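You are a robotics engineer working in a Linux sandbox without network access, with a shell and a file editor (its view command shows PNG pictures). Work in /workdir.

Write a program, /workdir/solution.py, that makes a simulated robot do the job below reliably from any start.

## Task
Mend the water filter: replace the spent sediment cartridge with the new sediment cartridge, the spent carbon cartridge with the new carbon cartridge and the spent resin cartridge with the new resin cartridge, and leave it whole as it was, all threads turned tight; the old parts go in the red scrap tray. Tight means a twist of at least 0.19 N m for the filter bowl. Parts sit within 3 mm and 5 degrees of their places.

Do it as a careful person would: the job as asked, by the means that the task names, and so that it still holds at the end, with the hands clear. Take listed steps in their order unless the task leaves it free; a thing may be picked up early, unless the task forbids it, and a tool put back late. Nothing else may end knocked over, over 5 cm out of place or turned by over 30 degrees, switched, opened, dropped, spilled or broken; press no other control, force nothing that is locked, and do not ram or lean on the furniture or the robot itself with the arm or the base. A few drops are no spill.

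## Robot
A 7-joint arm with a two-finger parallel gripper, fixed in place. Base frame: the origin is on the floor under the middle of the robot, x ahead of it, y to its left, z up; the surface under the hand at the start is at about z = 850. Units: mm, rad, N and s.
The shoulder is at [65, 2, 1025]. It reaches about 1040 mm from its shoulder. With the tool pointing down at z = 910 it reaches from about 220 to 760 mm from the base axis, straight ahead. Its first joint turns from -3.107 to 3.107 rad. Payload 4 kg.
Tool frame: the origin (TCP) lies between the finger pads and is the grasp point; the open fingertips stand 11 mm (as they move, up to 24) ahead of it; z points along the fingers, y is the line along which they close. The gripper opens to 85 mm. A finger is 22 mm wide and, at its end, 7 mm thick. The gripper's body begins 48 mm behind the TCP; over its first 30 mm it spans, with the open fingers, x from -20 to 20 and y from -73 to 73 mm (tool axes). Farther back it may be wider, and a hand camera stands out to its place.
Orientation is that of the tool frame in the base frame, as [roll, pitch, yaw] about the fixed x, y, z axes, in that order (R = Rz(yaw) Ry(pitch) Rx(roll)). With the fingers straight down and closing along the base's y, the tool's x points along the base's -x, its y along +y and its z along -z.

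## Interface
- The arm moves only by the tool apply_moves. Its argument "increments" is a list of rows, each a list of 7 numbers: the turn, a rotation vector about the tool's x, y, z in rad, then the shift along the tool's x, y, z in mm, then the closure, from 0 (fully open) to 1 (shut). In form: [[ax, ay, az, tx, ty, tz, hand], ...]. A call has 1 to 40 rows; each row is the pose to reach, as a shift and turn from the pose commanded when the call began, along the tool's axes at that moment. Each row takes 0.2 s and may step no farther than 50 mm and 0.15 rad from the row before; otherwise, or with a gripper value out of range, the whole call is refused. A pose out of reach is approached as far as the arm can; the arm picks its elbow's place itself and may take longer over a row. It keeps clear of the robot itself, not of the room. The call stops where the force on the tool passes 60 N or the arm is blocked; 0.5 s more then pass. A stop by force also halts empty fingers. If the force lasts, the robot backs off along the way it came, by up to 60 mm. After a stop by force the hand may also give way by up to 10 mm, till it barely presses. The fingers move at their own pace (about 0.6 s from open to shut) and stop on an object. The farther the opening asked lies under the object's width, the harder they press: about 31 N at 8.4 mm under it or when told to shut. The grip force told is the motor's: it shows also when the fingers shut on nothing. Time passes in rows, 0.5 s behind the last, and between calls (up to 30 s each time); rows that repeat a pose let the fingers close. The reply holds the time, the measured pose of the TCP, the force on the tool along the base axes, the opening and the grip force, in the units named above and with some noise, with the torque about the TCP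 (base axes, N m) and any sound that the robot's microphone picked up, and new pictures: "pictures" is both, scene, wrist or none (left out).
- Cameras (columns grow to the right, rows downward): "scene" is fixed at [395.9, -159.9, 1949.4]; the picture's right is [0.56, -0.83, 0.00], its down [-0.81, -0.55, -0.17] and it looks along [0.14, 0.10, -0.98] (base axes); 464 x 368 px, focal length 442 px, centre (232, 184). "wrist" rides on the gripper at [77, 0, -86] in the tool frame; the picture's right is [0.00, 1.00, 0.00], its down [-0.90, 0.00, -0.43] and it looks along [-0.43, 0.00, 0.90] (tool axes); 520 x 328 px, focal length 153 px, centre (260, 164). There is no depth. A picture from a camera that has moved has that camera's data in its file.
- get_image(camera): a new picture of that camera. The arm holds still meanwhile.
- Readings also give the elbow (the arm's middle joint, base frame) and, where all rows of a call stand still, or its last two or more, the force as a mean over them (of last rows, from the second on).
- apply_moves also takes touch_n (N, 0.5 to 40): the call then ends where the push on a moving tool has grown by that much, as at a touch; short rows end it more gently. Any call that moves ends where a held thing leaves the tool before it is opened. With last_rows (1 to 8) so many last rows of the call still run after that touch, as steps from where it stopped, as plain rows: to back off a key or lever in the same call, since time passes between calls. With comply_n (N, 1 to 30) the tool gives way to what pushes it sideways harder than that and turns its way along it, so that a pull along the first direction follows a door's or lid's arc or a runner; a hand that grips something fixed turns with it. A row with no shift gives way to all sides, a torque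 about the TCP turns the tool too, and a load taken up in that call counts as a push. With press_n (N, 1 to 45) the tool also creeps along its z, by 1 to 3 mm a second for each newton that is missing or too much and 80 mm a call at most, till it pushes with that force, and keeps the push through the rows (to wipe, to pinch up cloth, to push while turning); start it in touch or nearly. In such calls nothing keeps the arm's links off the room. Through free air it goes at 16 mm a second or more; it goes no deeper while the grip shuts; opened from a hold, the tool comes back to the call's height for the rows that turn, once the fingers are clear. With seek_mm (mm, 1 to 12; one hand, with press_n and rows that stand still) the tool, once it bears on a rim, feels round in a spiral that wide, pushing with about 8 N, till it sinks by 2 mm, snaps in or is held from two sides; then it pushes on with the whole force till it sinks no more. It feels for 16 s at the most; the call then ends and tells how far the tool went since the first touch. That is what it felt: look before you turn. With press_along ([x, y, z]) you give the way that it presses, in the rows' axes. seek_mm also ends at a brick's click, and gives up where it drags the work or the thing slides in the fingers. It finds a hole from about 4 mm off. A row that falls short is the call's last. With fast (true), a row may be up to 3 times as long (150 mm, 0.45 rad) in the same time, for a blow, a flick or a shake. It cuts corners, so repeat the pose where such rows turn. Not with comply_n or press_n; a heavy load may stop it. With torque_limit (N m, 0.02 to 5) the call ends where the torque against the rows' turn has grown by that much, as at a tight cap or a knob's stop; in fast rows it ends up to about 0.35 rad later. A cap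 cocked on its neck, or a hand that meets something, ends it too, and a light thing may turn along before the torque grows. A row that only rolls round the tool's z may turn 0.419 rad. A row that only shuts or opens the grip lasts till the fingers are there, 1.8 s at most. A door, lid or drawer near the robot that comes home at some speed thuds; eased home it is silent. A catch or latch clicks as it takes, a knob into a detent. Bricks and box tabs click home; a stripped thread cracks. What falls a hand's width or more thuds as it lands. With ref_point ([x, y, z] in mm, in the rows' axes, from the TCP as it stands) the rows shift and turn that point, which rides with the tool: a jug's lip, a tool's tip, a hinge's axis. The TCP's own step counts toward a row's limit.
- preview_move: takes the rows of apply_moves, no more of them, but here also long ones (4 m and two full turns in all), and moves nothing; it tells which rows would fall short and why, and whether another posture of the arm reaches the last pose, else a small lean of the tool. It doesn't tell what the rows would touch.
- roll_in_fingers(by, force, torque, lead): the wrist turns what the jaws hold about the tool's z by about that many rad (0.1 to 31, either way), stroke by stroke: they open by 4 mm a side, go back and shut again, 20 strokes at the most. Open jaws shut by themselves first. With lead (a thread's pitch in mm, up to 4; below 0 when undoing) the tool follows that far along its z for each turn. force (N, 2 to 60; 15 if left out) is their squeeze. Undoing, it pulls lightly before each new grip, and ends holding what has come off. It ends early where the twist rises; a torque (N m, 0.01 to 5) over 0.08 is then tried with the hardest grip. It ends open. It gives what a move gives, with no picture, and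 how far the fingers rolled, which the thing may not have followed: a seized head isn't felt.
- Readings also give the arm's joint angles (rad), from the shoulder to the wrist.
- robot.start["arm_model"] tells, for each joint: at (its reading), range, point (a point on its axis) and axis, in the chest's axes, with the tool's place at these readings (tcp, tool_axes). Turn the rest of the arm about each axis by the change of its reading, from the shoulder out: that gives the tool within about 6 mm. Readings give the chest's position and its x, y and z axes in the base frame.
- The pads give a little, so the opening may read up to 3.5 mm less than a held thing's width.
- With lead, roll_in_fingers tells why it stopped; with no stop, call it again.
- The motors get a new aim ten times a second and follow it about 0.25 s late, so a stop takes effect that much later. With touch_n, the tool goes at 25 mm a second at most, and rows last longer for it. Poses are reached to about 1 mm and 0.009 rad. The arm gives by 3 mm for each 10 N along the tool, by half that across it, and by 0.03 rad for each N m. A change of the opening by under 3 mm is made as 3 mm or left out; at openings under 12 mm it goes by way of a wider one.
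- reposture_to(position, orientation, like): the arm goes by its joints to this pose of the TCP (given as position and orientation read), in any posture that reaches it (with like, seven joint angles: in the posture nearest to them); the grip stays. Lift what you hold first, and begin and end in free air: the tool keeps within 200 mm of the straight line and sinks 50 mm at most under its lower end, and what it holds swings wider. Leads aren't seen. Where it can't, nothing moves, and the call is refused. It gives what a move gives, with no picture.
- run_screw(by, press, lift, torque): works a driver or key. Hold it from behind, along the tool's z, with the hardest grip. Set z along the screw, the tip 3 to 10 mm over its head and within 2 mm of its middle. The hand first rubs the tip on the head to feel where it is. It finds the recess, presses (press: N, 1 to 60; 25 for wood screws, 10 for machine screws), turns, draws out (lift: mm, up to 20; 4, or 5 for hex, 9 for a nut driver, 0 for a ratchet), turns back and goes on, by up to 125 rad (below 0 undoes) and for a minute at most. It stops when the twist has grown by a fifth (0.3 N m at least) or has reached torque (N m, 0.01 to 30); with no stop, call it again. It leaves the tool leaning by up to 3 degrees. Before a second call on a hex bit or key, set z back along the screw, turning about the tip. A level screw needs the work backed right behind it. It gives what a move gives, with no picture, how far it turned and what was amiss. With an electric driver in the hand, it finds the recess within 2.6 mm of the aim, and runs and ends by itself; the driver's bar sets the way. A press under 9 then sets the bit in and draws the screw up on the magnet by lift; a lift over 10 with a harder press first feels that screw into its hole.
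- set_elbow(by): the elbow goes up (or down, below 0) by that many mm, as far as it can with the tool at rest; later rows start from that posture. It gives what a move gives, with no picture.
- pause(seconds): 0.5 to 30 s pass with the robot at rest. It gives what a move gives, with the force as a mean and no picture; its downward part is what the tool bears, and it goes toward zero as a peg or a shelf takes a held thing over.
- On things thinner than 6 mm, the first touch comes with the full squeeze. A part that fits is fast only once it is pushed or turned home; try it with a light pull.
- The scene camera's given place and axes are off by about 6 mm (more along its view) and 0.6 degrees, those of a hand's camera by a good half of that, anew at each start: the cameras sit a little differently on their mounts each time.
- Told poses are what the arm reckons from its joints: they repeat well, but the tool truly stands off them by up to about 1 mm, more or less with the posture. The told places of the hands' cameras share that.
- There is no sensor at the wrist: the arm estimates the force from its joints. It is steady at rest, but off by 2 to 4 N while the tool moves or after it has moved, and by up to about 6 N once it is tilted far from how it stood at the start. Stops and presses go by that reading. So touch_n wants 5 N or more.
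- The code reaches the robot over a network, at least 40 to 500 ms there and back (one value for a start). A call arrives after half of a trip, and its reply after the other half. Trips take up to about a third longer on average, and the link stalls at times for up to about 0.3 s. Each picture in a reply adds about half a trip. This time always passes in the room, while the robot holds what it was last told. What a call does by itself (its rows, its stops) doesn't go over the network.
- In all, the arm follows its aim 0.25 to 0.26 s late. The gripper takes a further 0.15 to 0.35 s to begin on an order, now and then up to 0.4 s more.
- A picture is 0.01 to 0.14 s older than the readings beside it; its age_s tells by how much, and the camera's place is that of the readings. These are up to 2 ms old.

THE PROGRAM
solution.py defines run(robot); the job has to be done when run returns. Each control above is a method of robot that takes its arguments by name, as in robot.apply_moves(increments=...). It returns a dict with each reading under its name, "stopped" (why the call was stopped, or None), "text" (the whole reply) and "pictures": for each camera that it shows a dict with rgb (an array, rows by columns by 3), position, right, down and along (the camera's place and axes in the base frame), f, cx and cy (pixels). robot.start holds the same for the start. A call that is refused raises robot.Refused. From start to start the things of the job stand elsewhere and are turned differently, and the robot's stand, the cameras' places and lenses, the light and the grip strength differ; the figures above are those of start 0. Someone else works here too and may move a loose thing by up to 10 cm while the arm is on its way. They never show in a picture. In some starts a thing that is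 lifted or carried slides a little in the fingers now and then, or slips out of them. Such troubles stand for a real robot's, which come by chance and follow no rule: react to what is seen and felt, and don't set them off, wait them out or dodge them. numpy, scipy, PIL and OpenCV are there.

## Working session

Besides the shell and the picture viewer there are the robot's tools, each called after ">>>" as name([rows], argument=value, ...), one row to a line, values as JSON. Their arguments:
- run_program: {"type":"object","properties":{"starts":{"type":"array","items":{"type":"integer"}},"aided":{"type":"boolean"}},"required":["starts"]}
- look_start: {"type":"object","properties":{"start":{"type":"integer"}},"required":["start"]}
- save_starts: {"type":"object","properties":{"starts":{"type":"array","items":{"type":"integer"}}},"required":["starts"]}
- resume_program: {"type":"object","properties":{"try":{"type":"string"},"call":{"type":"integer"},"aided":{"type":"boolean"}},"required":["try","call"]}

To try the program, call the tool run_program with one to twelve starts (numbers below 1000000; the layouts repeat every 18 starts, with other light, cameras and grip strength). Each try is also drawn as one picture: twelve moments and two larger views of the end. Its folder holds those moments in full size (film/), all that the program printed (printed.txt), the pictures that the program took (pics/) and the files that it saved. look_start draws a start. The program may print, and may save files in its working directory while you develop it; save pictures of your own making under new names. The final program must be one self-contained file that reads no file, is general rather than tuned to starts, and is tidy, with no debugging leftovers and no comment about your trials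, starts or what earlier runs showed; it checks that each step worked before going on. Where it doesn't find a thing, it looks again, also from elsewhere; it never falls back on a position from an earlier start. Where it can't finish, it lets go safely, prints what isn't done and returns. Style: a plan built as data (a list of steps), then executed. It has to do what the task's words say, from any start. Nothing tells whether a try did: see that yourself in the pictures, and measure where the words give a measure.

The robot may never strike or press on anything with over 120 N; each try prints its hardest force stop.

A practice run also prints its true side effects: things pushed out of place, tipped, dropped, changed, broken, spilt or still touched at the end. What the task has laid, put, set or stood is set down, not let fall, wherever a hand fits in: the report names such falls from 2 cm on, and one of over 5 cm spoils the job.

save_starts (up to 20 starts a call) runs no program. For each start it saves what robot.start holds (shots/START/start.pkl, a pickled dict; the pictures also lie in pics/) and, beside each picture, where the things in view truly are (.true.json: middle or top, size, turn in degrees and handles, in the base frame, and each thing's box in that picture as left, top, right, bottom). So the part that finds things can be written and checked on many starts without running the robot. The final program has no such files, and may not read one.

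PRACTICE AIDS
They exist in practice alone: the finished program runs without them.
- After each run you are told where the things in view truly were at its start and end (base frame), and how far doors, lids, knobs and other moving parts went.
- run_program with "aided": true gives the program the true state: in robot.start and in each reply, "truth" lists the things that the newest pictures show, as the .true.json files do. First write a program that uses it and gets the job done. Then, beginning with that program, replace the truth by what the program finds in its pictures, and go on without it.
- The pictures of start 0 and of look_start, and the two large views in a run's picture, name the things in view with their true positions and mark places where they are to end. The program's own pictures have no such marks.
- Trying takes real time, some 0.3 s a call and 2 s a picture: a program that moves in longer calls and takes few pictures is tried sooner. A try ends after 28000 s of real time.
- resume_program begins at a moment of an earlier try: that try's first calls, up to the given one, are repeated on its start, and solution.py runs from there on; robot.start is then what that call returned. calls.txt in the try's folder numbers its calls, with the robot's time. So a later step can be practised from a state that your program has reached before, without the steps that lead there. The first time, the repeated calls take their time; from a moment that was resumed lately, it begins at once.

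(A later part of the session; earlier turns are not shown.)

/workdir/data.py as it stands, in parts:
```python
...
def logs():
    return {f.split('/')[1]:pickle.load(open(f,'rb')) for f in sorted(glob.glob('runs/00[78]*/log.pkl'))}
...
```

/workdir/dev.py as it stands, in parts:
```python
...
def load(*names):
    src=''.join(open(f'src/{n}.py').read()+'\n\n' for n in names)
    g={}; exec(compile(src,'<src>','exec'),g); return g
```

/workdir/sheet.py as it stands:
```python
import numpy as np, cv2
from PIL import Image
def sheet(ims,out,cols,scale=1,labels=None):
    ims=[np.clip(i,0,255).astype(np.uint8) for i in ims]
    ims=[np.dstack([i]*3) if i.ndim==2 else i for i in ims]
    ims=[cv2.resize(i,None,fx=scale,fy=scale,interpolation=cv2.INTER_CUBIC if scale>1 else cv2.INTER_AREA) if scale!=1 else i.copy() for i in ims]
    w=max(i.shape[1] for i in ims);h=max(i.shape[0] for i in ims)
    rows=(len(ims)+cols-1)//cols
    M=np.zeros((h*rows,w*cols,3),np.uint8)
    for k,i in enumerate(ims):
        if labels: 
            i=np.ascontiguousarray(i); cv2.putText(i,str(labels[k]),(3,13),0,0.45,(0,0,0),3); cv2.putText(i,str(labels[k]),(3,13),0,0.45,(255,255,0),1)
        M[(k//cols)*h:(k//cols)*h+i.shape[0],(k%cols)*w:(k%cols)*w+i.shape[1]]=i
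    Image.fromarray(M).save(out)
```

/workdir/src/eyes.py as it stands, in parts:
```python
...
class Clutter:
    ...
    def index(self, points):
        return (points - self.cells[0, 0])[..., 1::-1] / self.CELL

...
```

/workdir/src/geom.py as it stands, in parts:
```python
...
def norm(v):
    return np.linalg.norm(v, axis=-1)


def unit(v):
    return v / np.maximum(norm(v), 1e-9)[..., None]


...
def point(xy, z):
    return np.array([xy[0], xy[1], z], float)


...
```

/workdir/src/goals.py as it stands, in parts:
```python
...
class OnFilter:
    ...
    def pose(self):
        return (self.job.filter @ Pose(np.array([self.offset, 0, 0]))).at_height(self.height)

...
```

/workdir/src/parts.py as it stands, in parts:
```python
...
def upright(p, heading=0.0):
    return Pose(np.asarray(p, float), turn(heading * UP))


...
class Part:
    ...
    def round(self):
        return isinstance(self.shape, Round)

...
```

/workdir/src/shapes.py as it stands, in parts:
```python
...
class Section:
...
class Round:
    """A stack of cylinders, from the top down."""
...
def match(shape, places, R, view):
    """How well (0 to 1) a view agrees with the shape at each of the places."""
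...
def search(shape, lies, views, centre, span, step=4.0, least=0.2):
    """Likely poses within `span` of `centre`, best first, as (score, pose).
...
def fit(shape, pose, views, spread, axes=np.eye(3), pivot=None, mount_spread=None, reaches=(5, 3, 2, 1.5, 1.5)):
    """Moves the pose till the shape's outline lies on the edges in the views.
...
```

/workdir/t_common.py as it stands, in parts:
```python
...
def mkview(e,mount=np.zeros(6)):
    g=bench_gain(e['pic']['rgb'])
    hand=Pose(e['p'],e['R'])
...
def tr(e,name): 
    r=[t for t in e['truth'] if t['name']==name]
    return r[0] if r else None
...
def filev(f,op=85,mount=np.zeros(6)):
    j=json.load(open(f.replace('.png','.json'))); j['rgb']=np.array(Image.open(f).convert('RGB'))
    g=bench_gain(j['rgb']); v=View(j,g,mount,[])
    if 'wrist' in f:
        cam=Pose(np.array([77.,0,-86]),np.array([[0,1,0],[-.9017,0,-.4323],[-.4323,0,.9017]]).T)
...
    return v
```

View /workdir/runs/011_start3/film.png

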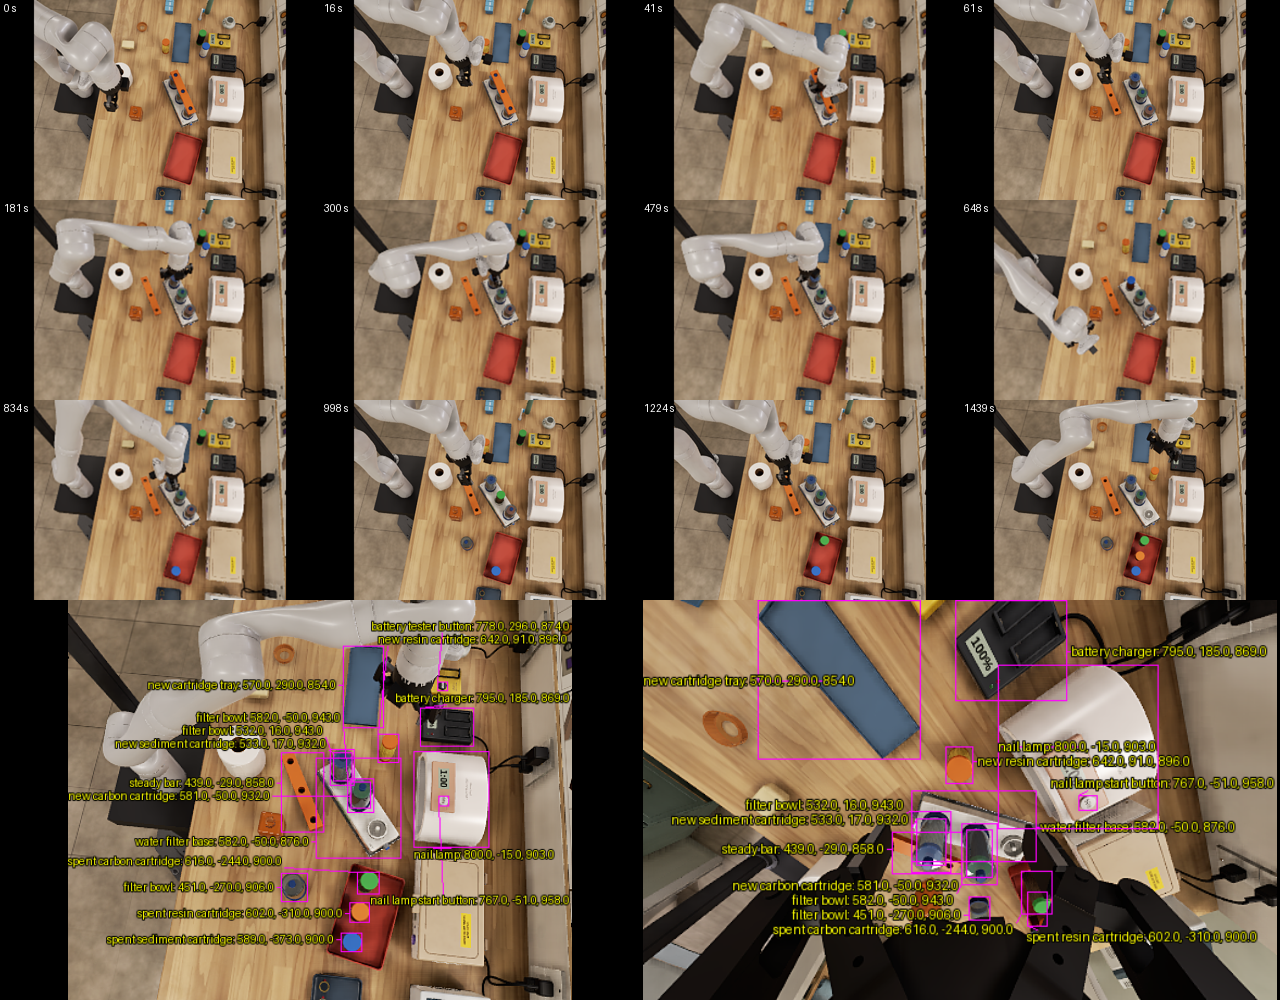

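```bash
cd /workdir && for s in 0 3 14; do echo "== $s"; sed -n 66,135p runs/011_start$s/log.txt | grep -E "measure|filter|hold|rolled|turns too|nothing|come off|-12\.|o(49|50)\." | cut -c1-190; done
```

```text
== 0
  63.9 filter 0.95 140 [585.4 -44.4 886.0] h90.2 chg [-0.0 0.3 -0.0] ['[0.4 -0.4]']
  65.4 measure sediment bowl 0.96 80 [584.8 37.0 885.0] h90.2  ERR[-0.2 -1.0 -1.5] tilt0
  66.9 measure sediment bowl 0.94 156 [584.6 37.0 884.1] h90.2  ERR[-0.4 -1.0 -2.4] tilt0
  70.7 measure sediment bowl 0.89 74 [585.3 37.3 885.1] h90.2  ERR[0.3 -0.7 -1.4] tilt0
  73.7 arm #57 [585.8 37.4 977.3] z[0.01 -0.00 -1.00] o49.5 F[-0 0 0] q[0.11 0.56 0.07 1.31 -0.04 1.26 0.04]  
 135.2 arm #58 [585.1 37.4 983.9] z[0.00 -0.01 -1.00] o74.1 F[-1 0 -2] q[-0.32 0.68 -0.76 1.27 0.47 1.37 2.97]  -12.741
 188.3 arm #59 [576.7 7.8 988.7] z[-0.01 -0.03 -1.00] o0.0 F[-1 0 -1] q[-0.10 0.56 -0.22 1.30 0.15 1.31 0.98] the grip shut on nothing -3.997
 190.4 arm #60 [576.7 7.8 988.7] z[-0.01 -0.03 -1.00] o0.0 F[-1 0 -1] q[-0.10 0.56 -0.22 1.30 0.15 1.31 0.98] the jaws are shut, and hold nothing 0.0
 197.9 filter 0.62 90 [594.0 -41.1 886.0] h88.9 chg [8.6 3.3 -0.0] ['[0.0 -1.1]']
 199.3 measure sediment bowl 0.92 76 [581.3 40.0 887.3] h88.9  ERR[-2.7 -1.0 -6.2] tilt0
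 200.8 measure sediment bowl 0.95 157 [583.0 40.0 891.0] h88.9  ERR[-1.0 -1.0 -2.5] tilt0
 204.7 measure sediment bowl 0.95 78 [583.8 40.1 892.3] h88.9  ERR[-0.2 -0.9 -1.2] tilt0
 207.4 arm #75 [583.6 39.7 984.2] z[0.00 0.00 -1.00] o49.9 F[-0 0 -1] q[0.01 0.56 -0.11 1.29 0.06 1.28 -0.04]  
 216.9 arm #76 [583.7 40.2 989.9] z[0.00 0.00 -1.00] o49.9 F[-1 1 -0] q[-0.38 0.71 -0.89 1.26 0.54 1.40 2.92] it has come off its thread and is still held -3.316
 216.9 hold sediment bowl 0.82 67 chg [0.2 0.1 -0.3] hold [0.2 -0.2 92.2] ax[-0.005 0.008 -1.000]  ERR[0.9 -0.4 -1.8] tilt0
 218.4 arm #78 [583.6 40.3 1006.1] z[0.00 0.00 -1.00] o49.9 F[-1 -0 -2] q[-0.38 0.70 -0.90 1.23 0.53 1.44 2.93]  
 220.6 arm #79 [580.3 0.2 1107.5] z[0.01 0.00 -1.00] o35.9 F[0 0 -1] q[-0.37 0.62 -0.81 0.96 0.44 1.70 2.70] stopped in row 8: the held thing left the tool; the commanded pose is now the mea
 235.4 measure sediment bowl 0.23 12 [696.6 204.4 852.1] h0.0  ERR[119.6 206.4 -94.4] tilt44
 235.4 measure sediment bowl 0.36 15 [696.4 201.9 886.2] h0.0  ERR[119.4 203.9 -60.3] tilt44
 237.9 measure sediment bowl 0.44 31 [565.0 -41.0 885.9] h0.0  ERR[-29.0 -1.0 -0.6] tilt0
== 3
  63.3 filter 0.88 133 [586.2 -42.2 886.0] h117.2 chg [-0.1 -0.4 -0.0] ['[-0.8 -1.2]']
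  65.0 measure sediment bowl 0.93 76 [548.0 31.2 884.4] h117.2  ERR[-1.0 -0.8 -2.1] tilt0
  66.7 measure sediment bowl 0.88 145 [547.5 30.8 883.1] h117.2  ERR[-1.5 -1.2 -3.4] tilt0
  70.8 measure sediment bowl 0.90 74 [547.9 30.4 884.5] h117.2  ERR[-1.1 -1.6 -2.0] tilt0
  74.0 arm #56 [547.2 30.8 977.2] z[0.00 0.00 -1.00] o49.7 F[-1 3 0] q[-0.08 0.49 -0.22 1.45 0.11 1.21 -0.09]  
 137.0 arm #57 [548.6 31.3 983.2] z[-0.00 0.00 -1.00] o74.0 F[-2 -1 -1] q[-0.47 0.66 -0.96 1.41 0.54 1.35 3.06]  -12.915
 181.4 arm #58 [547.8 31.0 986.2] z[-0.00 -0.00 -1.00] o74.0 F[-1 0 0] q[-0.29 0.54 -0.58 1.42 0.30 1.27 1.53] it turns too hard, or the strokes slip, at about 0.96 N m -3.997
 212.8 arm #59 [547.5 30.4 988.4] z[0.00 -0.00 -1.00] o74.0 F[-1 -0 -1] q[-0.27 0.53 -0.54 1.42 0.28 1.27 1.56] it turns too hard, or the strokes slip, at about 0.96 N m -2.601
 221.3 filter 0.84 127 [586.0 -42.6 886.0] h117.7 chg [-0.2 -0.4 -0.0] ['[-0.0 -1.6]']
 222.9 measure sediment bowl 0.87 71 [544.5 30.2 886.1] h117.7  ERR[-3.5 -0.8 -7.4] tilt0
 224.6 measure sediment bowl 0.86 141 [545.3 30.0 888.6] h117.7  ERR[-2.7 -1.0 -4.9] tilt0
 228.7 measure sediment bowl 0.80 66 [546.6 30.0 891.5] h117.7  ERR[-1.4 -1.0 -2.0] tilt0
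 233.0 arm #75 [547.1 30.5 983.8] z[-0.00 0.00 -1.00] o49.1 F[-1 0 -1] q[-0.14 0.50 -0.32 1.43 0.16 1.24 -0.13]  
 299.9 arm #76 [540.3 27.8 990.4] z[-0.01 -0.01 -1.00] o73.3 F[2 0 -1] q[-0.51 0.67 -1.02 1.42 0.57 1.38 2.99]  -12.915
 345.6 arm #77 [543.2 30.1 995.0] z[-0.00 -0.00 -1.00] o74.0 F[-1 -1 -0] q[-0.28 0.52 -0.56 1.41 0.28 1.29 1.08] it turns too hard, or the strokes slip, at about 1.00 N m -3.718
 378.9 arm #78 [542.8 28.4 997.0] z[-0.00 -0.01 -1.00] o74.3 F[-1 -0 0] q[-0.19 0.49 -0.40 1.42 0.20 1.28 0.69] it turns too hard, or the strokes slip, at about 0.98 N m -2.356
 386.3 filter 0.86 133 [583.5 -43.2 886.0] h119.5 chg [-2.5 -0.6 -0.0] ['[-0.5 -1.2]']
 388.1 measure sediment bowl 0.90 74 [541.5 27.8 889.6] h119.5  ERR[-1.5 -1.2 -3.9] tilt0
 389.8 measure sediment bowl 0.90 146 [541.3 27.8 889.5] h119.5  ERR[-1.7 -1.2 -4.0] tilt0
 393.9 measure sediment bowl 0.89 73 [541.9 27.8 892.3] h119.5  ERR[-1.1 -1.2 -1.2] tilt0
 396.9 arm #93 [542.1 28.1 984.6] z[-0.00 0.00 -1.00] o49.1 F[-1 0 -1] q[-0.14 0.48 -0.31 1.45 0.15 1.23 -0.13]  
 479.4 arm #94 [510.4 23.3 989.3] z[0.00 -0.00 -1.00] o0.0 F[-3 -2 -0] q[-0.53 0.56 -0.94 1.54 0.46 1.28 2.09] the grip shut on nothing -12.392
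 481.5 arm #95 [510.4 23.3 989.3] z[0.00 -0.00 -1.00] o0.0 F[-3 -2 -0] q[-0.53 0.56 -0.94 1.54 0.46 1.28 2.09] the jaws are shut, and hold nothing 0.0
 483.6 arm #96 [510.4 23.3 989.3] z[0.00 -0.00 -1.00] o0.0 F[-2 -2 -0] q[-0.53 0.56 -0.94 1.54 0.46 1.28 2.09] the jaws are shut, and hold nothing 0.0
== 14
  78.9 filter 0.90 90 [514.2 216.6 886.0] h70.2 chg [0.1 0.1 -0.0] ['[0.2 0.6]']
  81.2 measure sediment bowl 0.93 76 [541.2 293.0 884.8] h70.2  ERR[-0.8 -0.0 -1.7] tilt0
  83.4 measure sediment bowl 0.93 153 [540.8 292.9 883.7] h70.2  ERR[-1.2 -0.1 -2.8] tilt0
  88.4 measure sediment bowl 0.73 60 [541.5 293.2 885.6] h70.2  ERR[-0.5 0.2 -0.9] tilt0
  92.2 arm #57 [541.3 293.2 977.5] z[-0.00 0.00 -1.00] o49.1 F[-0 -1 1] q[0.45 0.67 -0.19 1.13 0.12 1.35 -0.08]  
 154.8 arm #58 [541.8 293.6 983.8] z[-0.00 -0.01 -1.00] o73.7 F[-1 0 -0] q[0.18 0.79 -0.83 1.09 0.56 1.47 2.78]  -12.566
 218.2 arm #59 [538.3 292.7 988.8] z[-0.00 -0.01 -1.00] o73.7 F[-0 -0 -0] q[0.45 0.66 -0.19 1.11 0.12 1.39 0.32] it turns too hard, or the strokes slip, at about 1.01 N m -6.388
 255.0 arm #60 [538.1 295.2 991.6] z[-0.00 -0.01 -1.00] o72.9 F[-1 -1 1] q[0.36 0.69 -0.40 1.10 0.26 1.41 1.17] it turns too hard, or the strokes slip, at about 1.09 N m -3.805
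 264.5 filter 0.90 90 [512.5 217.3 886.0] h71.2 chg [-1.7 0.8 -0.0] ['[0.5 0.3]']
 266.7 measure sediment bowl 0.88 73 [536.4 293.2 887.6] h71.2  ERR[-1.6 -0.8 -5.9] tilt0
 269.0 measure sediment bowl 0.93 155 [537.2 293.8 890.2] h71.2  ERR[-0.8 -0.2 -3.3] tilt0
 273.9 measure sediment bowl 0.67 55 [538.0 294.2 893.1] h71.2  ERR[0.0 0.2 -0.4] tilt0
 280.4 arm #77 [538.4 294.3 985.4] z[0.00 -0.00 -1.00] o49.1 F[-2 -1 1] q[0.44 0.67 -0.23 1.12 0.15 1.37 -0.10]  
 317.0 arm #78 [534.5 292.1 989.2] z[0.01 -0.01 -1.00] o73.3 F[-0 -0 -0] q[0.33 0.68 -0.48 1.13 0.31 1.39 1.08] it turns too hard, or the strokes slip, at about 1.14 N m -4.136
 336.1 arm #79 [543.1 310.5 995.2] z[0.00 0.02 -1.00] o74.5 F[-2 -1 -0] q[0.18 0.82 -0.92 1.05 0.61 1.51 2.95] it turns too hard, or the strokes slip, at about 0.39 N m -1.484
 351.6 arm #80 [548.9 311.9 992.6] z[0.01 0.02 -1.00] o0.0 F[-0 0 0] q[0.21 0.81 -0.82 1.03 0.55 1.48 2.62] the grip shut on nothing 0.0
 364.8 filter 0.48 73 [529.3 285.1 886.0] h68.3 chg [16.9 67.8 -0.0] ['[29.3 76.1]']
 372.8 filter 0.45 69 [529.8 284.9 886.0] h68.0 chg [17.3 67.6 -0.0] ['[29.8 75.9]']
 380.7 filter 0.46 70 [529.5 284.6 886.0] h68.3 chg [17.0 67.3 -0.0] ['[29.5 75.6]']
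```

```bash
cd /workdir && n=$(grep -n "put the sediment bowl back" runs/011_start12/log.txt | head -1 | cut -d: -f1); sed -n "$n,+42p" runs/011_start12/log.txt | grep -v view | cut -c1-200; echo; n=$(grep -n "seat the new resin" runs/011_start3/log.txt | head -1 | cut -d: -f1); sed -n "$n,+42p" runs/011_start3/log.txt | grep -E "filter|hold|pic|place"| cut -c1-200 | tail -12
```

```text
 289.2 step ===== put the sediment bowl back
 289.2 grasp sediment bowl 0 OnFilter [570.4 60.3 940.7] ax[0.000 0.000 -1.000] [0.00 1.15 -0.00]
 292.6 arm #128 [569.6 59.9 1046.2] z[-0.00 -0.00 -1.00] o85.2 F[-0 0 -0] q[0.17 0.50 0.10 1.19 -0.04 1.46 0.04]  
 292.6 measure sediment bowl 0.89 73 [570.6 60.2 849.3] h6.7  ERR[-0.4 0.2 -0.2] tilt0
 294.7 arm #130 [570.8 59.8 992.6] z[-0.00 0.00 -1.00] o68.5 F[-1 0 0] q[0.17 0.53 0.09 1.32 -0.05 1.30 0.04]  
 294.7 measure sediment bowl 0.92 151 [570.7 60.2 849.6] h6.7  ERR[-0.3 0.2 0.1] tilt0
 296.4 arm #132 [571.7 61.1 992.9] z[0.00 -0.00 -1.00] o68.5 F[-0 -0 -0] q[0.17 0.53 0.09 1.32 -0.04 1.29 0.04]  
 297.6 arm #133 [570.1 59.3 992.8] z[0.00 -0.00 -1.00] o68.5 F[0 -0 -0] q[0.17 0.52 0.09 1.33 -0.05 1.29 0.04]  
 300.6 arm #134 [571.3 60.8 941.0] z[0.00 -0.00 -1.00] o68.5 F[0 -1 2] q[0.17 0.57 0.09 1.42 -0.05 1.15 0.04]  
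 300.6 measure sediment bowl 0.80 66 [570.1 60.4 849.0] h6.7  ERR[-0.9 0.4 -0.5] tilt0
 303.3 arm #136 [571.3 60.7 941.6] z[0.00 -0.00 -1.00] o49.3 F[-1 -2 1] q[0.17 0.57 0.08 1.42 -0.05 1.15 0.04]  
 303.3 hold sediment bowl 0.86 71 chg [-0.0 0.0 -0.6] hold [-1.2 -0.1 93.2] ax[-0.010 -0.005 -1.000]  ERR[-1.5 0.8 -2.1] tilt0
 305.2 arm #138 [570.7 60.6 957.6] z[0.00 -0.00 -1.00] o49.3 F[0 -0 -1] q[0.17 0.55 0.08 1.39 -0.05 1.20 0.04]  
 305.2 step ===== put the sediment bowl back
 307.2 arm #139 [570.7 60.8 1059.5] z[0.00 -0.00 -1.00] o49.3 F[1 -0 -1] q[0.17 0.50 0.09 1.16 -0.04 1.49 0.03]  
 307.2 step ===== put the sediment bowl back
 308.4 arm #140 [570.8 60.1 1060.2] z[0.00 -0.00 -1.00] o49.3 F[-0 -1 -2] q[0.16 0.50 0.09 1.16 -0.04 1.49 0.04]  
 308.4 step ===== put the sediment bowl back
 309.6 arm #141 [570.8 60.1 1060.2] z[0.00 -0.00 -1.00] o49.3 F[-0 -1 -2] q[0.16 0.50 0.09 1.16 -0.04 1.49 0.04]  
 309.6 step ===== put the sediment bowl back
 310.8 arm #142 [570.8 60.1 1060.2] z[0.00 -0.00 -1.00] o49.3 F[-0 -1 -2] q[0.16 0.50 0.09 1.16 -0.04 1.49 0.04]  
 310.8 step ===== put the sediment bowl back
 312.0 arm #143 [570.8 60.1 1060.2] z[0.00 -0.00 -1.00] o49.3 F[-0 -1 -2] q[0.16 0.50 0.09 1.16 -0.04 1.49 0.04]  
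 312.0 step ===== let go safely
 314.9 arm #144 [475.6 163.4 1108.4] z[-0.01 0.00 -1.00] o49.3 F[-1 -0 -0] q[0.36 0.33 -0.02 1.26 -0.00 1.56 0.00]  
 314.9 hold sediment bowl 0.92 76 chg [-0.1 -0.7 -0.8] hold [-1.5 0.5 94.0] ax[-0.011 -0.008 -1.000]  ERR[-0.8 -0.3 -2.1] tilt1
 314.9 place sediment bowl [473.9 162.1 850.0] h21.4
 317.6 arm #146 [477.1 162.2 965.5] z[-0.01 0.00 -1.00] o49.6 F[0 0 -1] q[0.35 0.41 -0.02 1.61 0.00 1.13 0.00]  
 317.6 hold sediment bowl 0.94 78 chg [2.0 1.5 -4.4] hold [0.9 -0.1 98.3] ax[-0.032 -0.005 -0.999]  ERR[-2.3 -0.6 -3.3] tilt0
 319.3 arm #148 [475.9 161.7 971.1] z[-0.03 -0.01 -1.00] o49.6 F[0 -0 -1] q[0.35 0.41 -0.02 1.58 0.01 1.18 0.01]  
 322.8 arm #149 [475.8 162.6 945.7] z[-0.03 -0.01 -1.00] o49.6 F[-1 1 2] q[0.35 0.45 -0.02 1.62 0.01 1.11 -0.01] stopped in row 13: the force on the tool changed by as much as was asked; the commanded
 322.8 hold sediment bowl 0.94 78 chg [1.0 0.1 -0.3] hold [1.9 0.2 98.6] ax[-0.037 -0.005 -0.999]  ERR[-1.9 -0.8 -3.4] tilt1
 322.8 lower sediment bowl [0.4 0.1 -2.9] True
 322.8 hold sediment bowl 0.95 79 chg [0.1 -0.0 0.1] hold [1.9 0.2 98.5] ax[-0.036 -0.004 -0.999]  ERR[-1.8 -0.8 -3.3] tilt1
 325.2 arm #152 [475.9 162.7 945.7] z[-0.03 -0.01 -1.00] o63.9 F[0 1 1] q[0.35 0.45 -0.02 1.62 0.01 1.11 -0.01]  

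1407.3 view #443 wrist pic 171
1407.3 hold new resin cartridge 0.62 44 chg [-0.5 0.1 0.3] hold [-0.7 0.7 83.9] ax[0.012 -0.003 -1.000]  ERR[-1.2 -0.8 -0.4] tilt0
1407.3 filter 0.83 35 [579.7 -49.8 886.0] h126.6 chg [-0.8 0.2 0.0] ['[-2.3 0.2]']
1410.0 view #446 wrist pic 172
1410.0 hold new resin cartridge 0.64 46 chg [0.2 0.1 -0.4] hold [-0.6 0.5 84.4] ax[0.012 -0.003 -1.000]  ERR[-0.4 -0.7 -0.9] tilt1
1410.0 filter 0.88 38 [579.9 -49.2 886.0] h126.8 chg [-0.5 0.8 0.0] ['[-2.1 0.8]']
1412.8 view #449 wrist pic 173
1412.8 hold new resin cartridge 0.63 45 chg [-0.2 -0.0 0.3] hold [-0.8 0.6 84.1] ax[0.013 -0.003 -1.000]  ERR[-0.8 -0.9 -0.7] tilt0
1412.8 filter 0.91 39 [579.6 -49.2 886.0] h126.6 chg [-0.9 0.8 0.0] ['[-2.4 0.8]']
1415.5 view #452 wrist pic 174
1415.5 hold new resin cartridge 0.67 48 chg [0.3 0.0 -0.2] hold [-0.5 0.5 84.3] ax[0.010 -0.002 -1.000]  ERR[-0.3 -0.8 -1.3] tilt1
1415.5 filter 0.90 38 [579.9 -49.2 886.0] h126.7 chg [-0.6 0.8 0.0] ['[-2.1 0.8]']
```

```bash
cd /workdir && n=$(grep -n "put the spent sediment" runs/011_start3/log.txt | head -1 | cut -d: -f1); sed -n "$n,+150p" runs/011_start3/log.txt | grep -v view | sed -E 's/ q\[[^]]*\]//; s/stopped in row ([0-9]+): the force on the tool changed.*/TOUCH \1/' | cut -c1-170
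```

```text
 657.5 step ===== put the spent sediment cartridge in the scrap tray
 660.4 arm #151 [457.8 -33.5 1180.6] z[0.25 -0.02 -0.97] o85.1 F[-1 -0 -2]  
 661.3 arm #152 [457.9 -33.6 1180.4] z[0.25 -0.02 -0.97] o85.1 F[-1 0 -2]  
 661.3 grasp spent sediment cartridge 32 InTray [541.3 26.1 970.0] ax[0.000 0.000 -1.000] [0.00 1.18 -0.00]
 664.1 arm #155 [541.8 26.6 1062.9] z[-0.00 0.00 -1.00] o85.1 F[0 0 0]  
 664.1 measure spent sediment cartridge 0.75 82 [529.8 14.9 884.6] h121.3  ERR[-2.2 -2.1 -1.4] tilt0
 665.7 arm #157 [529.6 14.1 1006.7] z[-0.00 -0.00 -1.00] o55.3 F[-2 -0 -1]  
 665.7 measure spent sediment cartridge 0.62 134 [529.9 15.4 883.4] h121.3  ERR[-2.1 -1.6 -2.6] tilt0
 667.0 arm #159 [529.4 15.6 1005.6] z[-0.00 -0.00 -1.00] o55.3 F[0 -1 -0]  
 669.2 arm #160 [530.6 16.3 966.8] z[0.00 -0.00 -1.00] o55.3 F[-0 -0 1]  
 669.2 measure spent sediment cartridge 0.67 72 [532.2 15.7 885.6] h121.3  ERR[0.2 -1.3 -0.4] tilt0
 670.7 arm #162 [530.6 16.1 967.4] z[0.00 -0.00 -1.00] o37.3 F[-0 -0 2]  
 670.7 hold spent sediment cartridge 0.77 55 chg [-4.0 -0.6 -0.8] hold [-2.7 0.3 82.6] ax[0.043 0.000 -0.999]  ERR[-2.0 -1.3 -1.2] tilt0
 672.2 arm #164 [530.2 16.3 983.1] z[0.00 -0.00 -1.00] o37.3 F[-2 -1 -2]  
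 676.9 arm #165 [584.4 -372.2 1096.4] z[0.09 -0.06 -0.99] o37.3 F[-0 0 -2]  
 676.9 hold spent sediment cartridge 0.74 52 chg [1.6 -1.3 1.1] hold [-0.6 0.4 81.8] ax[0.025 -0.000 -1.000]  ERR[-1.3 -0.9 -0.1] tilt6
 676.9 place spent sediment cartridge [589.0 -374.7 854.0] h-35.3
 679.2 arm #167 [588.0 -373.3 957.4] z[0.02 -0.02 -1.00] o37.3 F[0 1 -2]  
 679.2 hold spent sediment cartridge 0.97 70 chg [0.9 -0.4 -0.3] hold [0.3 0.2 82.1] ax[0.017 0.000 -1.000]  ERR[-0.5 -0.7 -0.6] tilt1
 680.5 arm #169 [588.3 -373.0 958.5] z[0.01 -0.01 -1.00] o37.3 F[-1 -0 -1]  
 683.9 arm #170 [588.4 -374.1 935.5] z[0.01 -0.01 -1.00] o37.3 F[-2 1 1] TOUCH 13
 683.9 hold spent sediment cartridge 0.93 67 chg [-1.3 0.3 0.4] hold [-0.8 0.7 81.6] ax[0.029 -0.002 -1.000]  ERR[-0.2 -1.2 -0.1] tilt0
 683.9 lower spent sediment cartridge [-0.9 -0.1 -0.1] True
 683.9 hold spent sediment cartridge 0.90 64 chg [-0.1 -0.2 0.1] hold [-0.8 1.0 81.6] ax[0.029 -0.004 -1.000]  ERR[-0.3 -1.3 -0.1] tilt0
 685.6 arm #173 [588.2 -373.0 935.7] z[0.01 -0.01 -1.00] o51.1 F[-0 0 0]  
 687.2 arm #174 [588.0 -373.4 990.6] z[0.01 -0.01 -1.00] o51.1 F[-2 1 -1]  
 688.3 arm #175 [587.2 -373.7 1016.4] z[0.01 -0.01 -1.00] o85.1 F[-0 -1 -3]  
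 688.3 measure spent sediment cartridge 0.89 96 [588.8 -374.2 854.4] h-35.4  ERR[-0.2 -1.2 0.4] tilt0
 688.3 step ===== seat the new sediment cartridge
 692.8 arm #177 [661.4 219.8 1080.3] z[0.07 0.02 -1.00] o85.1 F[-2 1 -2]  
 692.8 inspect new sediment cartridge [('0.98', '[688.2 227.9 852.0] h0.0'), ('0.93', '[691.2 230.9 886.0] h0.0'), ('0.22', '[600.0 197.2 904.6] ax[0.940 0.342 0.000]')]
 692.8 measure new sediment cartridge 0.85 88 [688.0 229.2 851.1] h0.0  ERR[0.0 -0.8 1.1] tilt0
 692.8 grasp new sediment cartridge 0 OnFilter [688.0 229.2 935.1] ax[0.000 0.000 -1.000] [0.00 1.55 -0.00]
 695.2 arm #180 [686.6 228.3 1027.5] z[0.06 0.02 -1.00] o85.1 F[-2 1 0]  
 695.2 measure new sediment cartridge 0.82 89 [688.3 229.2 850.4] h0.0  ERR[0.3 -0.8 0.4] tilt0
 696.8 arm #182 [688.5 228.8 971.9] z[0.00 -0.00 -1.00] o55.3 F[-0 1 -0]  
 696.8 measure new sediment cartridge 0.83 180 [688.2 229.1 849.9] h0.0  ERR[0.2 -0.9 -0.1] tilt0
 698.1 arm #184 [688.5 229.0 972.2] z[0.00 -0.00 -1.00] o55.3 F[-0 1 -0]  
 700.3 arm #185 [688.4 228.9 933.3] z[-0.01 -0.00 -1.00] o55.3 F[-1 -0 1]  
 700.3 measure new sediment cartridge 0.83 90 [687.8 228.8 849.5] h0.0  ERR[-0.2 -1.2 -0.5] tilt0
 702.3 arm #187 [688.1 229.4 934.4] z[-0.01 0.00 -1.00] o37.3 F[-1 0 -0]  
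 702.3 hold new sediment cartridge 0.81 60 chg [0.1 -0.9 -0.2] hold [-0.2 1.4 85.1] ax[-0.003 -0.008 -1.000]  ERR[-0.1 -1.5 -0.7] tilt0
 703.8 arm #189 [688.3 229.9 950.2] z[-0.01 0.00 -1.00] o37.3 F[-0 -1 -0]  
 707.5 arm #190 [542.0 26.6 1100.6] z[-0.00 0.01 -1.00] o37.3 F[-0 -0 -0]  
 707.5 hold new sediment cartridge 0.64 48 chg [-0.3 0.3 -0.2] hold [-0.5 1.1 85.3] ax[-0.003 -0.008 -1.000]  ERR[-0.7 -0.8 -0.7] tilt0
 707.5 filter 0.89 151 [580.2 -49.9 886.0] h126.5 chg [-3.7 -5.9 -0.0] ['[-0.8 -0.9]']
 707.5 place new sediment cartridge None
 709.2 arm #192 [532.2 16.5 1099.4] z[-0.00 -0.00 -1.00] o37.3 F[0 0 0]  
 709.2 hold new sediment cartridge 0.74 55 chg [-0.3 0.0 0.1] hold [-0.8 1.1 85.2] ax[-0.002 -0.008 -1.000]  ERR[-0.7 -1.3 -0.8] tilt0
 709.2 filter 0.89 147 [579.9 -50.3 886.0] h126.7 chg [-0.3 -0.4 -0.0] ['[-1.1 -1.3]']
 709.2 place new sediment cartridge [530.9 15.4 886.0] h2.2
 711.3 arm #194 [531.1 15.7 998.4] z[-0.00 0.01 -1.00] o37.3 F[1 1 -1]  
 711.3 hold new sediment cartridge 0.59 44 chg [0.7 0.1 0.1] hold [-0.1 1.0 85.0] ax[-0.011 -0.008 -1.000]  ERR[-0.6 -0.6 -1.6] tilt0
 712.5 arm #196 [532.2 16.1 998.7] z[-0.01 0.01 -1.00] o37.3 F[-1 -1 0]  
 716.1 arm #197 [532.3 16.0 970.3] z[-0.01 0.01 -1.00] o37.3 F[-2 -0 1] TOUCH 15
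 716.1 hold new sediment cartridge 0.77 57 chg [-3.0 -0.0 -1.2] hold [-3.1 0.9 86.2] ax[0.018 -0.008 -1.000]  ERR[-2.5 -1.2 -1.9] tilt1
 716.1 lower new sediment cartridge [-2.8 0.7 -1.9] True
 716.1 hold new sediment cartridge 0.77 57 chg [-0.1 -0.0 0.0] hold [-3.3 0.9 86.2] ax[0.019 -0.008 -1.000]  ERR[-2.6 -1.1 -1.9] tilt1
 718.0 arm #200 [532.0 16.4 970.2] z[-0.01 0.01 -1.00] o37.3 F[-5 -1 16]  
 719.5 arm #201 [531.9 16.4 970.1] z[-0.01 0.01 -1.00] o50.8 F[-1 1 1]  
 721.1 arm #202 [531.8 16.3 1013.9] z[-0.01 0.01 -1.00] o50.8 F[-1 0 -2]  
 722.4 arm #203 [532.3 15.6 1038.8] z[-0.02 0.01 -1.00] o84.8 F[1 0 1]  
 722.4 measure new sediment cartridge 0.84 91 [530.1 15.7 884.8] h2.4  ERR[-1.9 -1.3 -1.2] tilt0
 722.4 step ===== put the sediment bowl back
 722.4 grasp sediment bowl 0 OnFilter [350.0 -262.1 939.2] ax[0.000 0.000 -1.000] [0.00 0.98 -0.00]
 726.1 arm #205 [349.4 -261.7 1043.0] z[0.01 0.00 -1.00] o84.8 F[0 1 1]  
 726.1 measure sediment bowl 0.83 67 [350.4 -262.5 848.1] h-41.8  ERR[-0.6 -0.5 -1.4] tilt0
 727.8 arm #207 [350.3 -261.9 991.3] z[-0.00 0.00 -1.00] o68.0 F[-1 -1 0]  
 727.8 measure sediment bowl 0.90 146 [350.7 -262.6 849.5] h-41.8  ERR[-0.3 -0.6 -0.0] tilt0
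 729.1 arm #209 [350.1 -262.9 992.8] z[0.01 0.00 -1.00] o68.0 F[-1 1 1]  
 732.0 arm #210 [350.8 -262.8 941.1] z[-0.01 -0.01 -1.00] o68.0 F[-1 -1 0]  
 732.0 measure sediment bowl 0.77 62 [350.1 -262.3 848.8] h-41.8  ERR[-0.9 -0.3 -0.7] tilt0
 733.9 arm #212 [350.8 -262.6 941.1] z[-0.01 -0.01 -1.00] o48.8 F[-1 -1 0]  
 733.9 hold sediment bowl 0.84 69 chg [-0.2 -0.2 -0.7] hold [-0.7 -0.5 93.0] ax[-0.010 0.010 -1.000]  ERR[-1.4 -0.0 -2.4] tilt0
 735.4 arm #214 [350.4 -262.5 957.3] z[-0.01 -0.01 -1.00] o48.8 F[-2 1 -3]  
 739.6 arm #215 [532.2 16.0 1109.1] z[-0.01 -0.01 -1.00] o48.8 F[-1 -2 -2]  
 739.6 hold sediment bowl 0.82 67 chg [-0.4 -0.2 -0.8] hold [-1.1 -0.3 93.8] ax[-0.015 0.011 -1.000]  ERR[-2.0 -0.8 -3.2] tilt0
 739.6 filter 0.92 153 [580.1 -50.4 886.0] h126.8 chg [0.1 -0.1 0.0] ['[-0.9 -1.4]']
 739.6 place sediment bowl [531.0 15.2 893.4] h2.0
 741.3 arm #217 [533.6 16.0 1081.4] z[-0.02 -0.01 -1.00] o48.8 F[-1 1 0]  
 741.3 hold sediment bowl 0.91 75 chg [-0.6 0.1 -0.4] hold [-1.7 -0.5 94.2] ax[-0.015 0.011 -1.000]  ERR[-2.5 -0.7 -3.2] tilt1
 742.6 arm #219 [533.5 15.9 1082.7] z[-0.02 -0.01 -1.00] o48.8 F[-1 1 0]  
 743.6 arm #220 [534.4 15.9 1082.3] z[-0.01 -0.00 -1.00] o48.8 F[-1 -1 -0]  
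 744.7 arm #221 [533.8 15.8 1082.9] z[-0.02 -0.01 -1.00] o48.8 F[-2 -2 1]  
 748.6 arm #222 [533.9 15.8 1007.7] z[-0.02 -0.01 -1.00] o48.8 F[-0 -1 -0]  
 751.7 arm #223 [532.2 16.2 984.4] z[-0.01 -0.01 -1.00] o48.8 F[-3 -1 1] TOUCH 12
 751.7 hold sediment bowl 0.82 68 chg [0.9 -0.6 -0.2] hold [-0.8 0.1 94.3] ax[-0.029 0.008 -1.000]  ERR[-2.6 -1.7 -3.4] tilt0
 751.7 lower sediment bowl [-0.6 0.3 -3.3] True
 751.7 hold sediment bowl 0.88 73 chg [-0.0 -0.1 -0.0] hold [-0.8 0.3 94.4] ax[-0.029 0.006 -1.000]  ERR[-2.7 -1.7 -3.4] tilt0
 753.6 arm #226 [532.3 16.2 984.4] z[-0.01 -0.01 -1.00] o48.8 F[-6 -1 5]  
 755.2 arm #227 [532.2 16.1 984.3] z[-0.01 -0.01 -1.00] o64.1 F[0 -0 -0]  
 757.0 arm #228 [534.4 16.0 1045.8] z[-0.01 -0.01 -1.00] o64.1 F[-1 -1 -0]  
 758.3 arm #229 [534.1 16.7 1070.7] z[-0.02 -0.01 -1.00] o84.8 F[-0 2 -1]  
 758.3 measure sediment bowl 0.87 71 [530.0 15.5 889.5] h1.5  ERR[-2.0 -1.5 -4.0] tilt0
 758.3 step ===== screw the sediment bowl tight
 759.9 arm #231 [530.1 15.0 1087.6] z[0.01 -0.00 -1.00] o84.8 F[-1 -1 -1]  
 759.9 measure sediment bowl 0.93 75 [530.0 15.4 888.8] h1.5  ERR[-2.0 -1.6 -4.7] tilt0
 761.6 arm #233 [530.1 15.2 1031.6] z[-0.00 0.00 -1.00] o68.0 F[-1 1 0]  
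 761.6 measure sediment bowl 0.91 147 [530.2 15.3 889.8] h1.5  ERR[-1.8 -1.7 -3.7] tilt0
 762.9 arm #235 [530.1 15.5 1033.0] z[0.00 -0.01 -1.00] o68.0 F[-1 1 0]  
 765.7 arm #236 [530.1 15.4 981.3] z[-0.00 0.00 -1.00] o68.0 F[0 1 -0]  
 765.7 measure sediment bowl 0.83 67 [531.1 15.3 892.7] h1.5  ERR[-0.9 -1.7 -0.8] tilt0
 767.0 arm #238 [531.1 15.5 985.2] z[0.00 0.00 -1.00] o68.0 F[-1 -0 -0]  
 768.7 arm #239 [531.0 15.8 985.3] z[-0.00 0.00 -1.00] o48.8 F[-2 1 -2]  
 834.3 arm #240 [530.7 15.8 979.2] z[0.00 -0.01 -1.00] o73.3 F[-1 -1 1]  15.359
 847.7 arm #241 [530.4 16.1 979.4] z[-0.00 -0.01 -1.00] o73.3 F[-1 -1 -0] the twist at the wrist rose to the torque asked for 0.192
 849.6 arm #242 [530.5 16.3 1034.4] z[-0.00 -0.01 -1.00] o73.3 F[-1 -1 -3]  
 853.4 arm #243 [515.8 14.3 1053.4] z[0.00 0.00 -1.00] o85.1 F[-0 -0 -2]  
 856.5 arm #244 [506.3 14.9 1039.9] z[-0.00 -0.00 -1.00] o85.1 F[-2 -0 1]  
 856.5 measure sediment bowl 0.93 67 [530.7 15.5 884.9] h126.8  ERR[-1.3 -1.5 -1.6] tilt0
 856.5 step ===== unscrew the carbon bowl and stand it aside
 858.7 arm #246 [458.1 -38.7 1180.7] z[0.25 -0.02 -0.97] o85.1 F[0 1 -1]  
 861.1 arm #249 [555.1 -48.4 1079.2] z[-0.00 -0.00 -1.00] o85.1 F[-2 -1 -0]  
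```

```bash
cd /workdir && cat data.py t_common.py | cut -c1-200; ls runs/011_start3/pics | head -4; cat runs/011_start3/pics/$(ls runs/011_start3/pics | grep json | head -1) | cut -c1-500
```

```text
import pickle,glob,json,numpy as np
def starts():
    out=[]
    for s in range(18):
        d=pickle.load(open(f'shots/{s}/start.pkl','rb'))
        T={}
        for c in ('scene','wrist'):
            for t in json.load(open(f'shots/{s}/pics/000_{c}.true.json'))['things']: T[t['name']]=t
        out.append((s,d,T))
    return out
def logs():
    return {f.split('/')[1]:pickle.load(open(f,'rb')) for f in sorted(glob.glob('runs/00[78]*/log.pkl'))}
def proj(pic,X):
    d=np.asarray(X,float)-pic['position']
    z=d@pic['along']
    return np.stack([pic['cx']+pic['f']*(d@pic['right'])/z,pic['cy']+pic['f']*(d@pic['down'])/z],-1)
import data,numpy as np,dev,cv2,time
from sheet import sheet
globals().update(dev.load('head0','geom','view','shapes','motion','eyes','parts'))
def mkview(e,mount=np.zeros(6)):
    g=bench_gain(e['pic']['rgb'])
    hand=Pose(e['p'],e['R'])
    return View(e['pic'],g if g is not None else np.ones(3),mount if e['cam']=='wrist' else np.zeros(6),[hand.place(b) for b in finger_blocks(e['opening'])] if e['cam']=='wrist' else [])
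def tr(e,name): 
    r=[t for t in e['truth'] if t['name']==name]
    return r[0] if r else None
def draw(shape,pose,view,Z=4,half=None,reach=1.5):
    im=cv2.resize(np.clip(view.rgb*(0.5+0.5*view.clear[...,None]),0,255).astype(np.uint8),None,fx=Z,fy=Z,interpolation=cv2.INTER_CUBIC)
    allp=[]
    for c,p,t,i in shape.outline(pose.inverse().place(view.camera.p)):
        for u in view.project(pose.place(p)):
            allp.append(u); cv2.circle(im,tuple(int(round(x)) for x in (u+0.5)*Z-0.5),1,(255,255,255),-1)
    m,_=border_marks(shape,pose,view,reach)
    for u in m[:,3:5]: cv2.circle(im,tuple(int(round(x)) for x in (u+0.5)*Z-0.5),1,(255,0,255),-1)
    if half:
        allp=np.array(allp); c=((allp.min(0)+allp.max(0))/2*Z).astype(int); h=np.array(half)*Z
        c=np.clip(c,h,np.array(im.shape[1::-1])-h)
        im=im[c[1]-h[1]:c[1]+h[1],c[0]-h[0]:c[0]+h[0]]
    return im
import json,pickle,glob
from PIL import Image
def filev(f,op=85,mount=np.zeros(6)):
    j=json.load(open(f.replace('.png','.json'))); j['rgb']=np.array(Image.open(f).convert('RGB'))
    g=bench_gain(j['rgb']); v=View(j,g,mount,[])
    if 'wrist' in f:
        cam=Pose(np.array([77.,0,-86]),np.array([[0,1,0],[-.9017,0,-.4323],[-.4323,0,.9017]]).T)
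        v.hand=v.told@cam.inverse(); v.cover([v.hand.place(b) for b in finger_blocks(op)])
    return v
000_scene.json
000_scene.png
000_wrist.json
000_wrist.png
{"position": [524.8, -368.5, 1913.9], "right": [0.9944, 0.1061, 0.0], "down": [0.1018, -0.9546, -0.28], "along": [-0.0297, 0.2784, -0.96], "f": 404.5, "cx": 232.0, "cy": 184.0, "age_s": 0.036}
```

```bash
cd /workdir && cat > t7.py <<'EOF'
from t_common import *
import sys
L=data.logs(); M=pickle.load(open('mounts.pkl','rb'))
print(list(M.keys()))
cases=[]
for k,log in L.items():
    if k not in M: continue
    for e in log:
        if e['cam']!='wrist': continue
        bar=tr(e,'steady bar')
        if bar and bar['centre'][2]>950: continue
        v=None
        for t in e['truth']:
            if t['name']=='filter bowl' and t['tilt']<1 and norm((np.array(t['centre'])-e['p'])[:2])<70:
                v=v or mkview(e,M[k]); c=np.array(t['centre'],float)
                cases.append((k,e['tag'],v,point(c,886 if c[2]>930 else 850)))
print(len(cases))
def test(shape):
    E=[]
    for k,tag,v,p in cases:
        f=fit(shape,upright(p),[v],[4,4,3,0,0,0]); g=fit(shape,upright(p),[v],[4,4,0,0,0,0])
        if f.support>.5: E.append([f.pose.p[2]-p[2],(g.pose.p-p)@unit((v.camera.p-p)*[1,1,0]),f.support,g.support,norm(v.camera.p-p)])
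    E=np.array(E); near=E[:,4]<270
    return len(E),np.round(E[near,:4].mean(0),2),np.round(E[near,:2].std(0),2),np.round(E[~near,:4].mean(0),2),np.round(E[~near,:2].std(0),2)
for pr,ph,cr,ch in [(7.8,113,27.5,9),(7.5,113,27.5,9),(7.3,113,27.5,9),(7.5,113,27.2,9),(7.5,112,27.5,9),(7.5,114,27.5,9),(7.5,113,27.5,8),(7.5,113,27.5,10),(7.5,113,27.8,9)]:
    print(pr,ph,cr,ch,*test(Round(Section(101,ph,pr,"navy"),Section(ch,101,25),Section(0,ch,cr,"navy",0.7))))
EOF
python3 t7.py
```

```text
['007_start14', '007_start2', '008_start10', '008_start12', '008_start13', '008_start16', '008_start3', '008_start4', '008_start5', '008_start7', 's0']
0Traceback (most recent call last):
  File "/workdir/t7.py", line 26, in <module>
    print(pr,ph,cr,ch,*test(Round(Section(101,ph,pr,"navy"),Section(ch,101,25),Section(0,ch,cr,"navy",0.7))))
                       ~~~~^^^^^^^^^^^^^^^^^^^^^^^^^^^^^^^^^^^^^^^^^^^^^^^^^^^^^^^^^^^^^^^^^^^^^^^^^^^^^^^^^
  File "/workdir/t7.py", line 23, in test
    E=np.array(E); near=E[:,4]<270
                        ~^^^^^
IndexError: too many indices for array: array is 1-dimensional, but 2 were indexed
```

```bash
cd /workdir && ls runs/011_start3/pics | grep png | head -14 | tr '\n' ' '; grep view runs/011_start3/log.txt | head -12 | cut -c1-40 | tr '\n' ' '
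cat >> t_common.py <<'EOF'
import re
def vec(s): return np.array([float(x) for x in s.split()])
def logged(run,kinds=('measure',)):
    """yields dict(kind,name,view file,opening,mount,pose p,err,line) for lines of a run's log"""
    files=sorted(glob.glob(f'{run}/pics/*.png'))[2:]
    mount=np.zeros(6); op=85; f=None; step=''
    for l in open(f'{run}/log.txt'):
        w=l.split()
        if w[1]=='step': step=l[18:].strip()
        if w[1]=='arm': op=float(re.search(r' o([\d.]+) ',l).group(1))
        if w[1]=='view' and w[3]=='wrist': f=files[int(w[5])-1]
        if w[1]=='calibrate': mount=vec(re.search(r'MOUNT \[(.*?)\]',l).group(1))
        if w[1] in kinds:
            e=re.search(r'ERR\[(.*?)\] tilt(\d+)',l); p=re.search(r'\[(.*?)\]',l)
            yield dict(kind=w[1],name=re.match(r'[a-z ]*',l[l.index(w[1])+len(w[1])+1:]).group(0).strip(),f=f,op=op,mount=mount,p=vec(p.group(1)) if p else None,err=vec(e.group(1)) if e else None,tilt=int(e.group(2)) if e else None,line=l,step=step,t=float(w[0]))
EOF
cat > t7.py <<'EOF'
from t_common import *
cases=[]
for run in sorted(glob.glob('runs/011*')):
    for e in logged(run):
        if 'bowl' in e['name'] and e['err'] is not None and e['tilt']==0 and norm(e['err'])<9:
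            p=e['p']-e['err']; p[2]=min((850,886,893.4),key=lambda z:abs(z+.5-p[2]))
            cases.append((filev(e['f'],e['op'],e['mount']),p))
print(len(cases))
def test(shape):
    E=[]
    for v,p in cases:
        f=fit(shape,upright(p),[v],[4,4,3,0,0,0]); g=fit(shape,upright(p),[v],[4,4,0,0,0,0])
        if f.support>.5: E.append([f.pose.p[2]-p[2],(g.pose.p-p)@unit((v.camera.p-p)*[1,1,0]),f.support,g.support,v.camera.p[2]-p[2]])
    E=np.array(E); near=E[:,4]<200
    return len(E),near.sum(),np.round(E[near,:4].mean(0),2),np.round(E[near,:2].std(0),2),np.round(E[~near,:4].mean(0),2),np.round(E[~near,:2].std(0),2)
for pr,ph,cr,ch in [(7.8,113,27.5,9),(7.5,113,27.5,9),(7.3,113,27.5,9),(7.5,113,27.2,9),(7.5,112,27.5,9),(7.5,114,27.5,9),(7.5,113,27.5,8),(7.5,113,27.5,10),(7.5,113,27.8,9)]:
    print(pr,ph,cr,ch,*test(Round(Section(101,ph,pr,"navy"),Section(ch,101,25),Section(0,ch,cr,"navy",0.7))))
EOF
python3 t7.py
```

```text
000_scene.png 000_wrist.png 004_wrist.png 005_scene.png 007_wrist.png 008_scene.png 010_wrist.png 011_scene.png 013_wrist.png 016_wrist.png 018_wrist.png 021_wrist.png 023_wrist.png 025_wrist.png   10.0 view #3 wrist pic 1   10.0 view #4 scene pic 2   13.7 view #6 wrist pic 3   13.7 view #7 scene pic 4   15.6 view #9 wrist pic 5   15.6 view #10 scene pic 6   19.9 view #12 wrist pic 7   23.8 view #14 wrist pic 8   25.8 view #16 wrist pic 9   29.7 view #18 wrist pic 10   32.5 view #20 wrist pic 11   34.2 view #22 wrist pic 12 58
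7.8 113 27.5 9 58 16 [-0.87  0.    0.82  0.8 ] [0.36 0.41] [-1.24 -0.18  0.91  0.89] [0.64 0.47]
7.5 113 27.5 9 58 16 [-0.95  0.06  0.87  0.84] [0.19 0.4 ] [-1.41 -0.19  0.91  0.88] [0.58 0.45]
7.3 113 27.5 9 58 16 [-1.02  0.09  0.83  0.8 ] [0.14 0.4 ] [-1.52 -0.21  0.89  0.86] [0.54 0.46]
7.5 113 27.2 9 58 16 [-0.54  0.15  0.86  0.86] [0.23 0.4 ] [-0.85 -0.13  0.92  0.9 ] [0.63 0.46]
7.5 112 27.5 9 58 16 [-0.39 -0.37  0.88  0.88] [0.17 0.44] [-1.01 -0.44  0.92  0.9 ] [0.62 0.44]
7.5 114 27.5 9 58 16 [-1.84 -0.27  0.76  0.72] [0.52 0.49] [-1.76  0.    0.89  0.85] [0.56 0.47]
7.5 113 27.5 8 58 16 [-0.94  0.06  0.86  0.84] [0.19 0.4 ] [-1.4  -0.19  0.91  0.88] [0.58 0.46]
7.5 113 27.5 10 58 16 [-0.94  0.06  0.87  0.85] [0.19 0.4 ] [-1.35 -0.19  0.91  0.89] [0.56 0.45]
7.5 113 27.8 9 58 16 [-1.35 -0.    0.87  0.81] [0.16 0.39] [-1.96 -0.24  0.9   0.85] [0.54 0.46]
```

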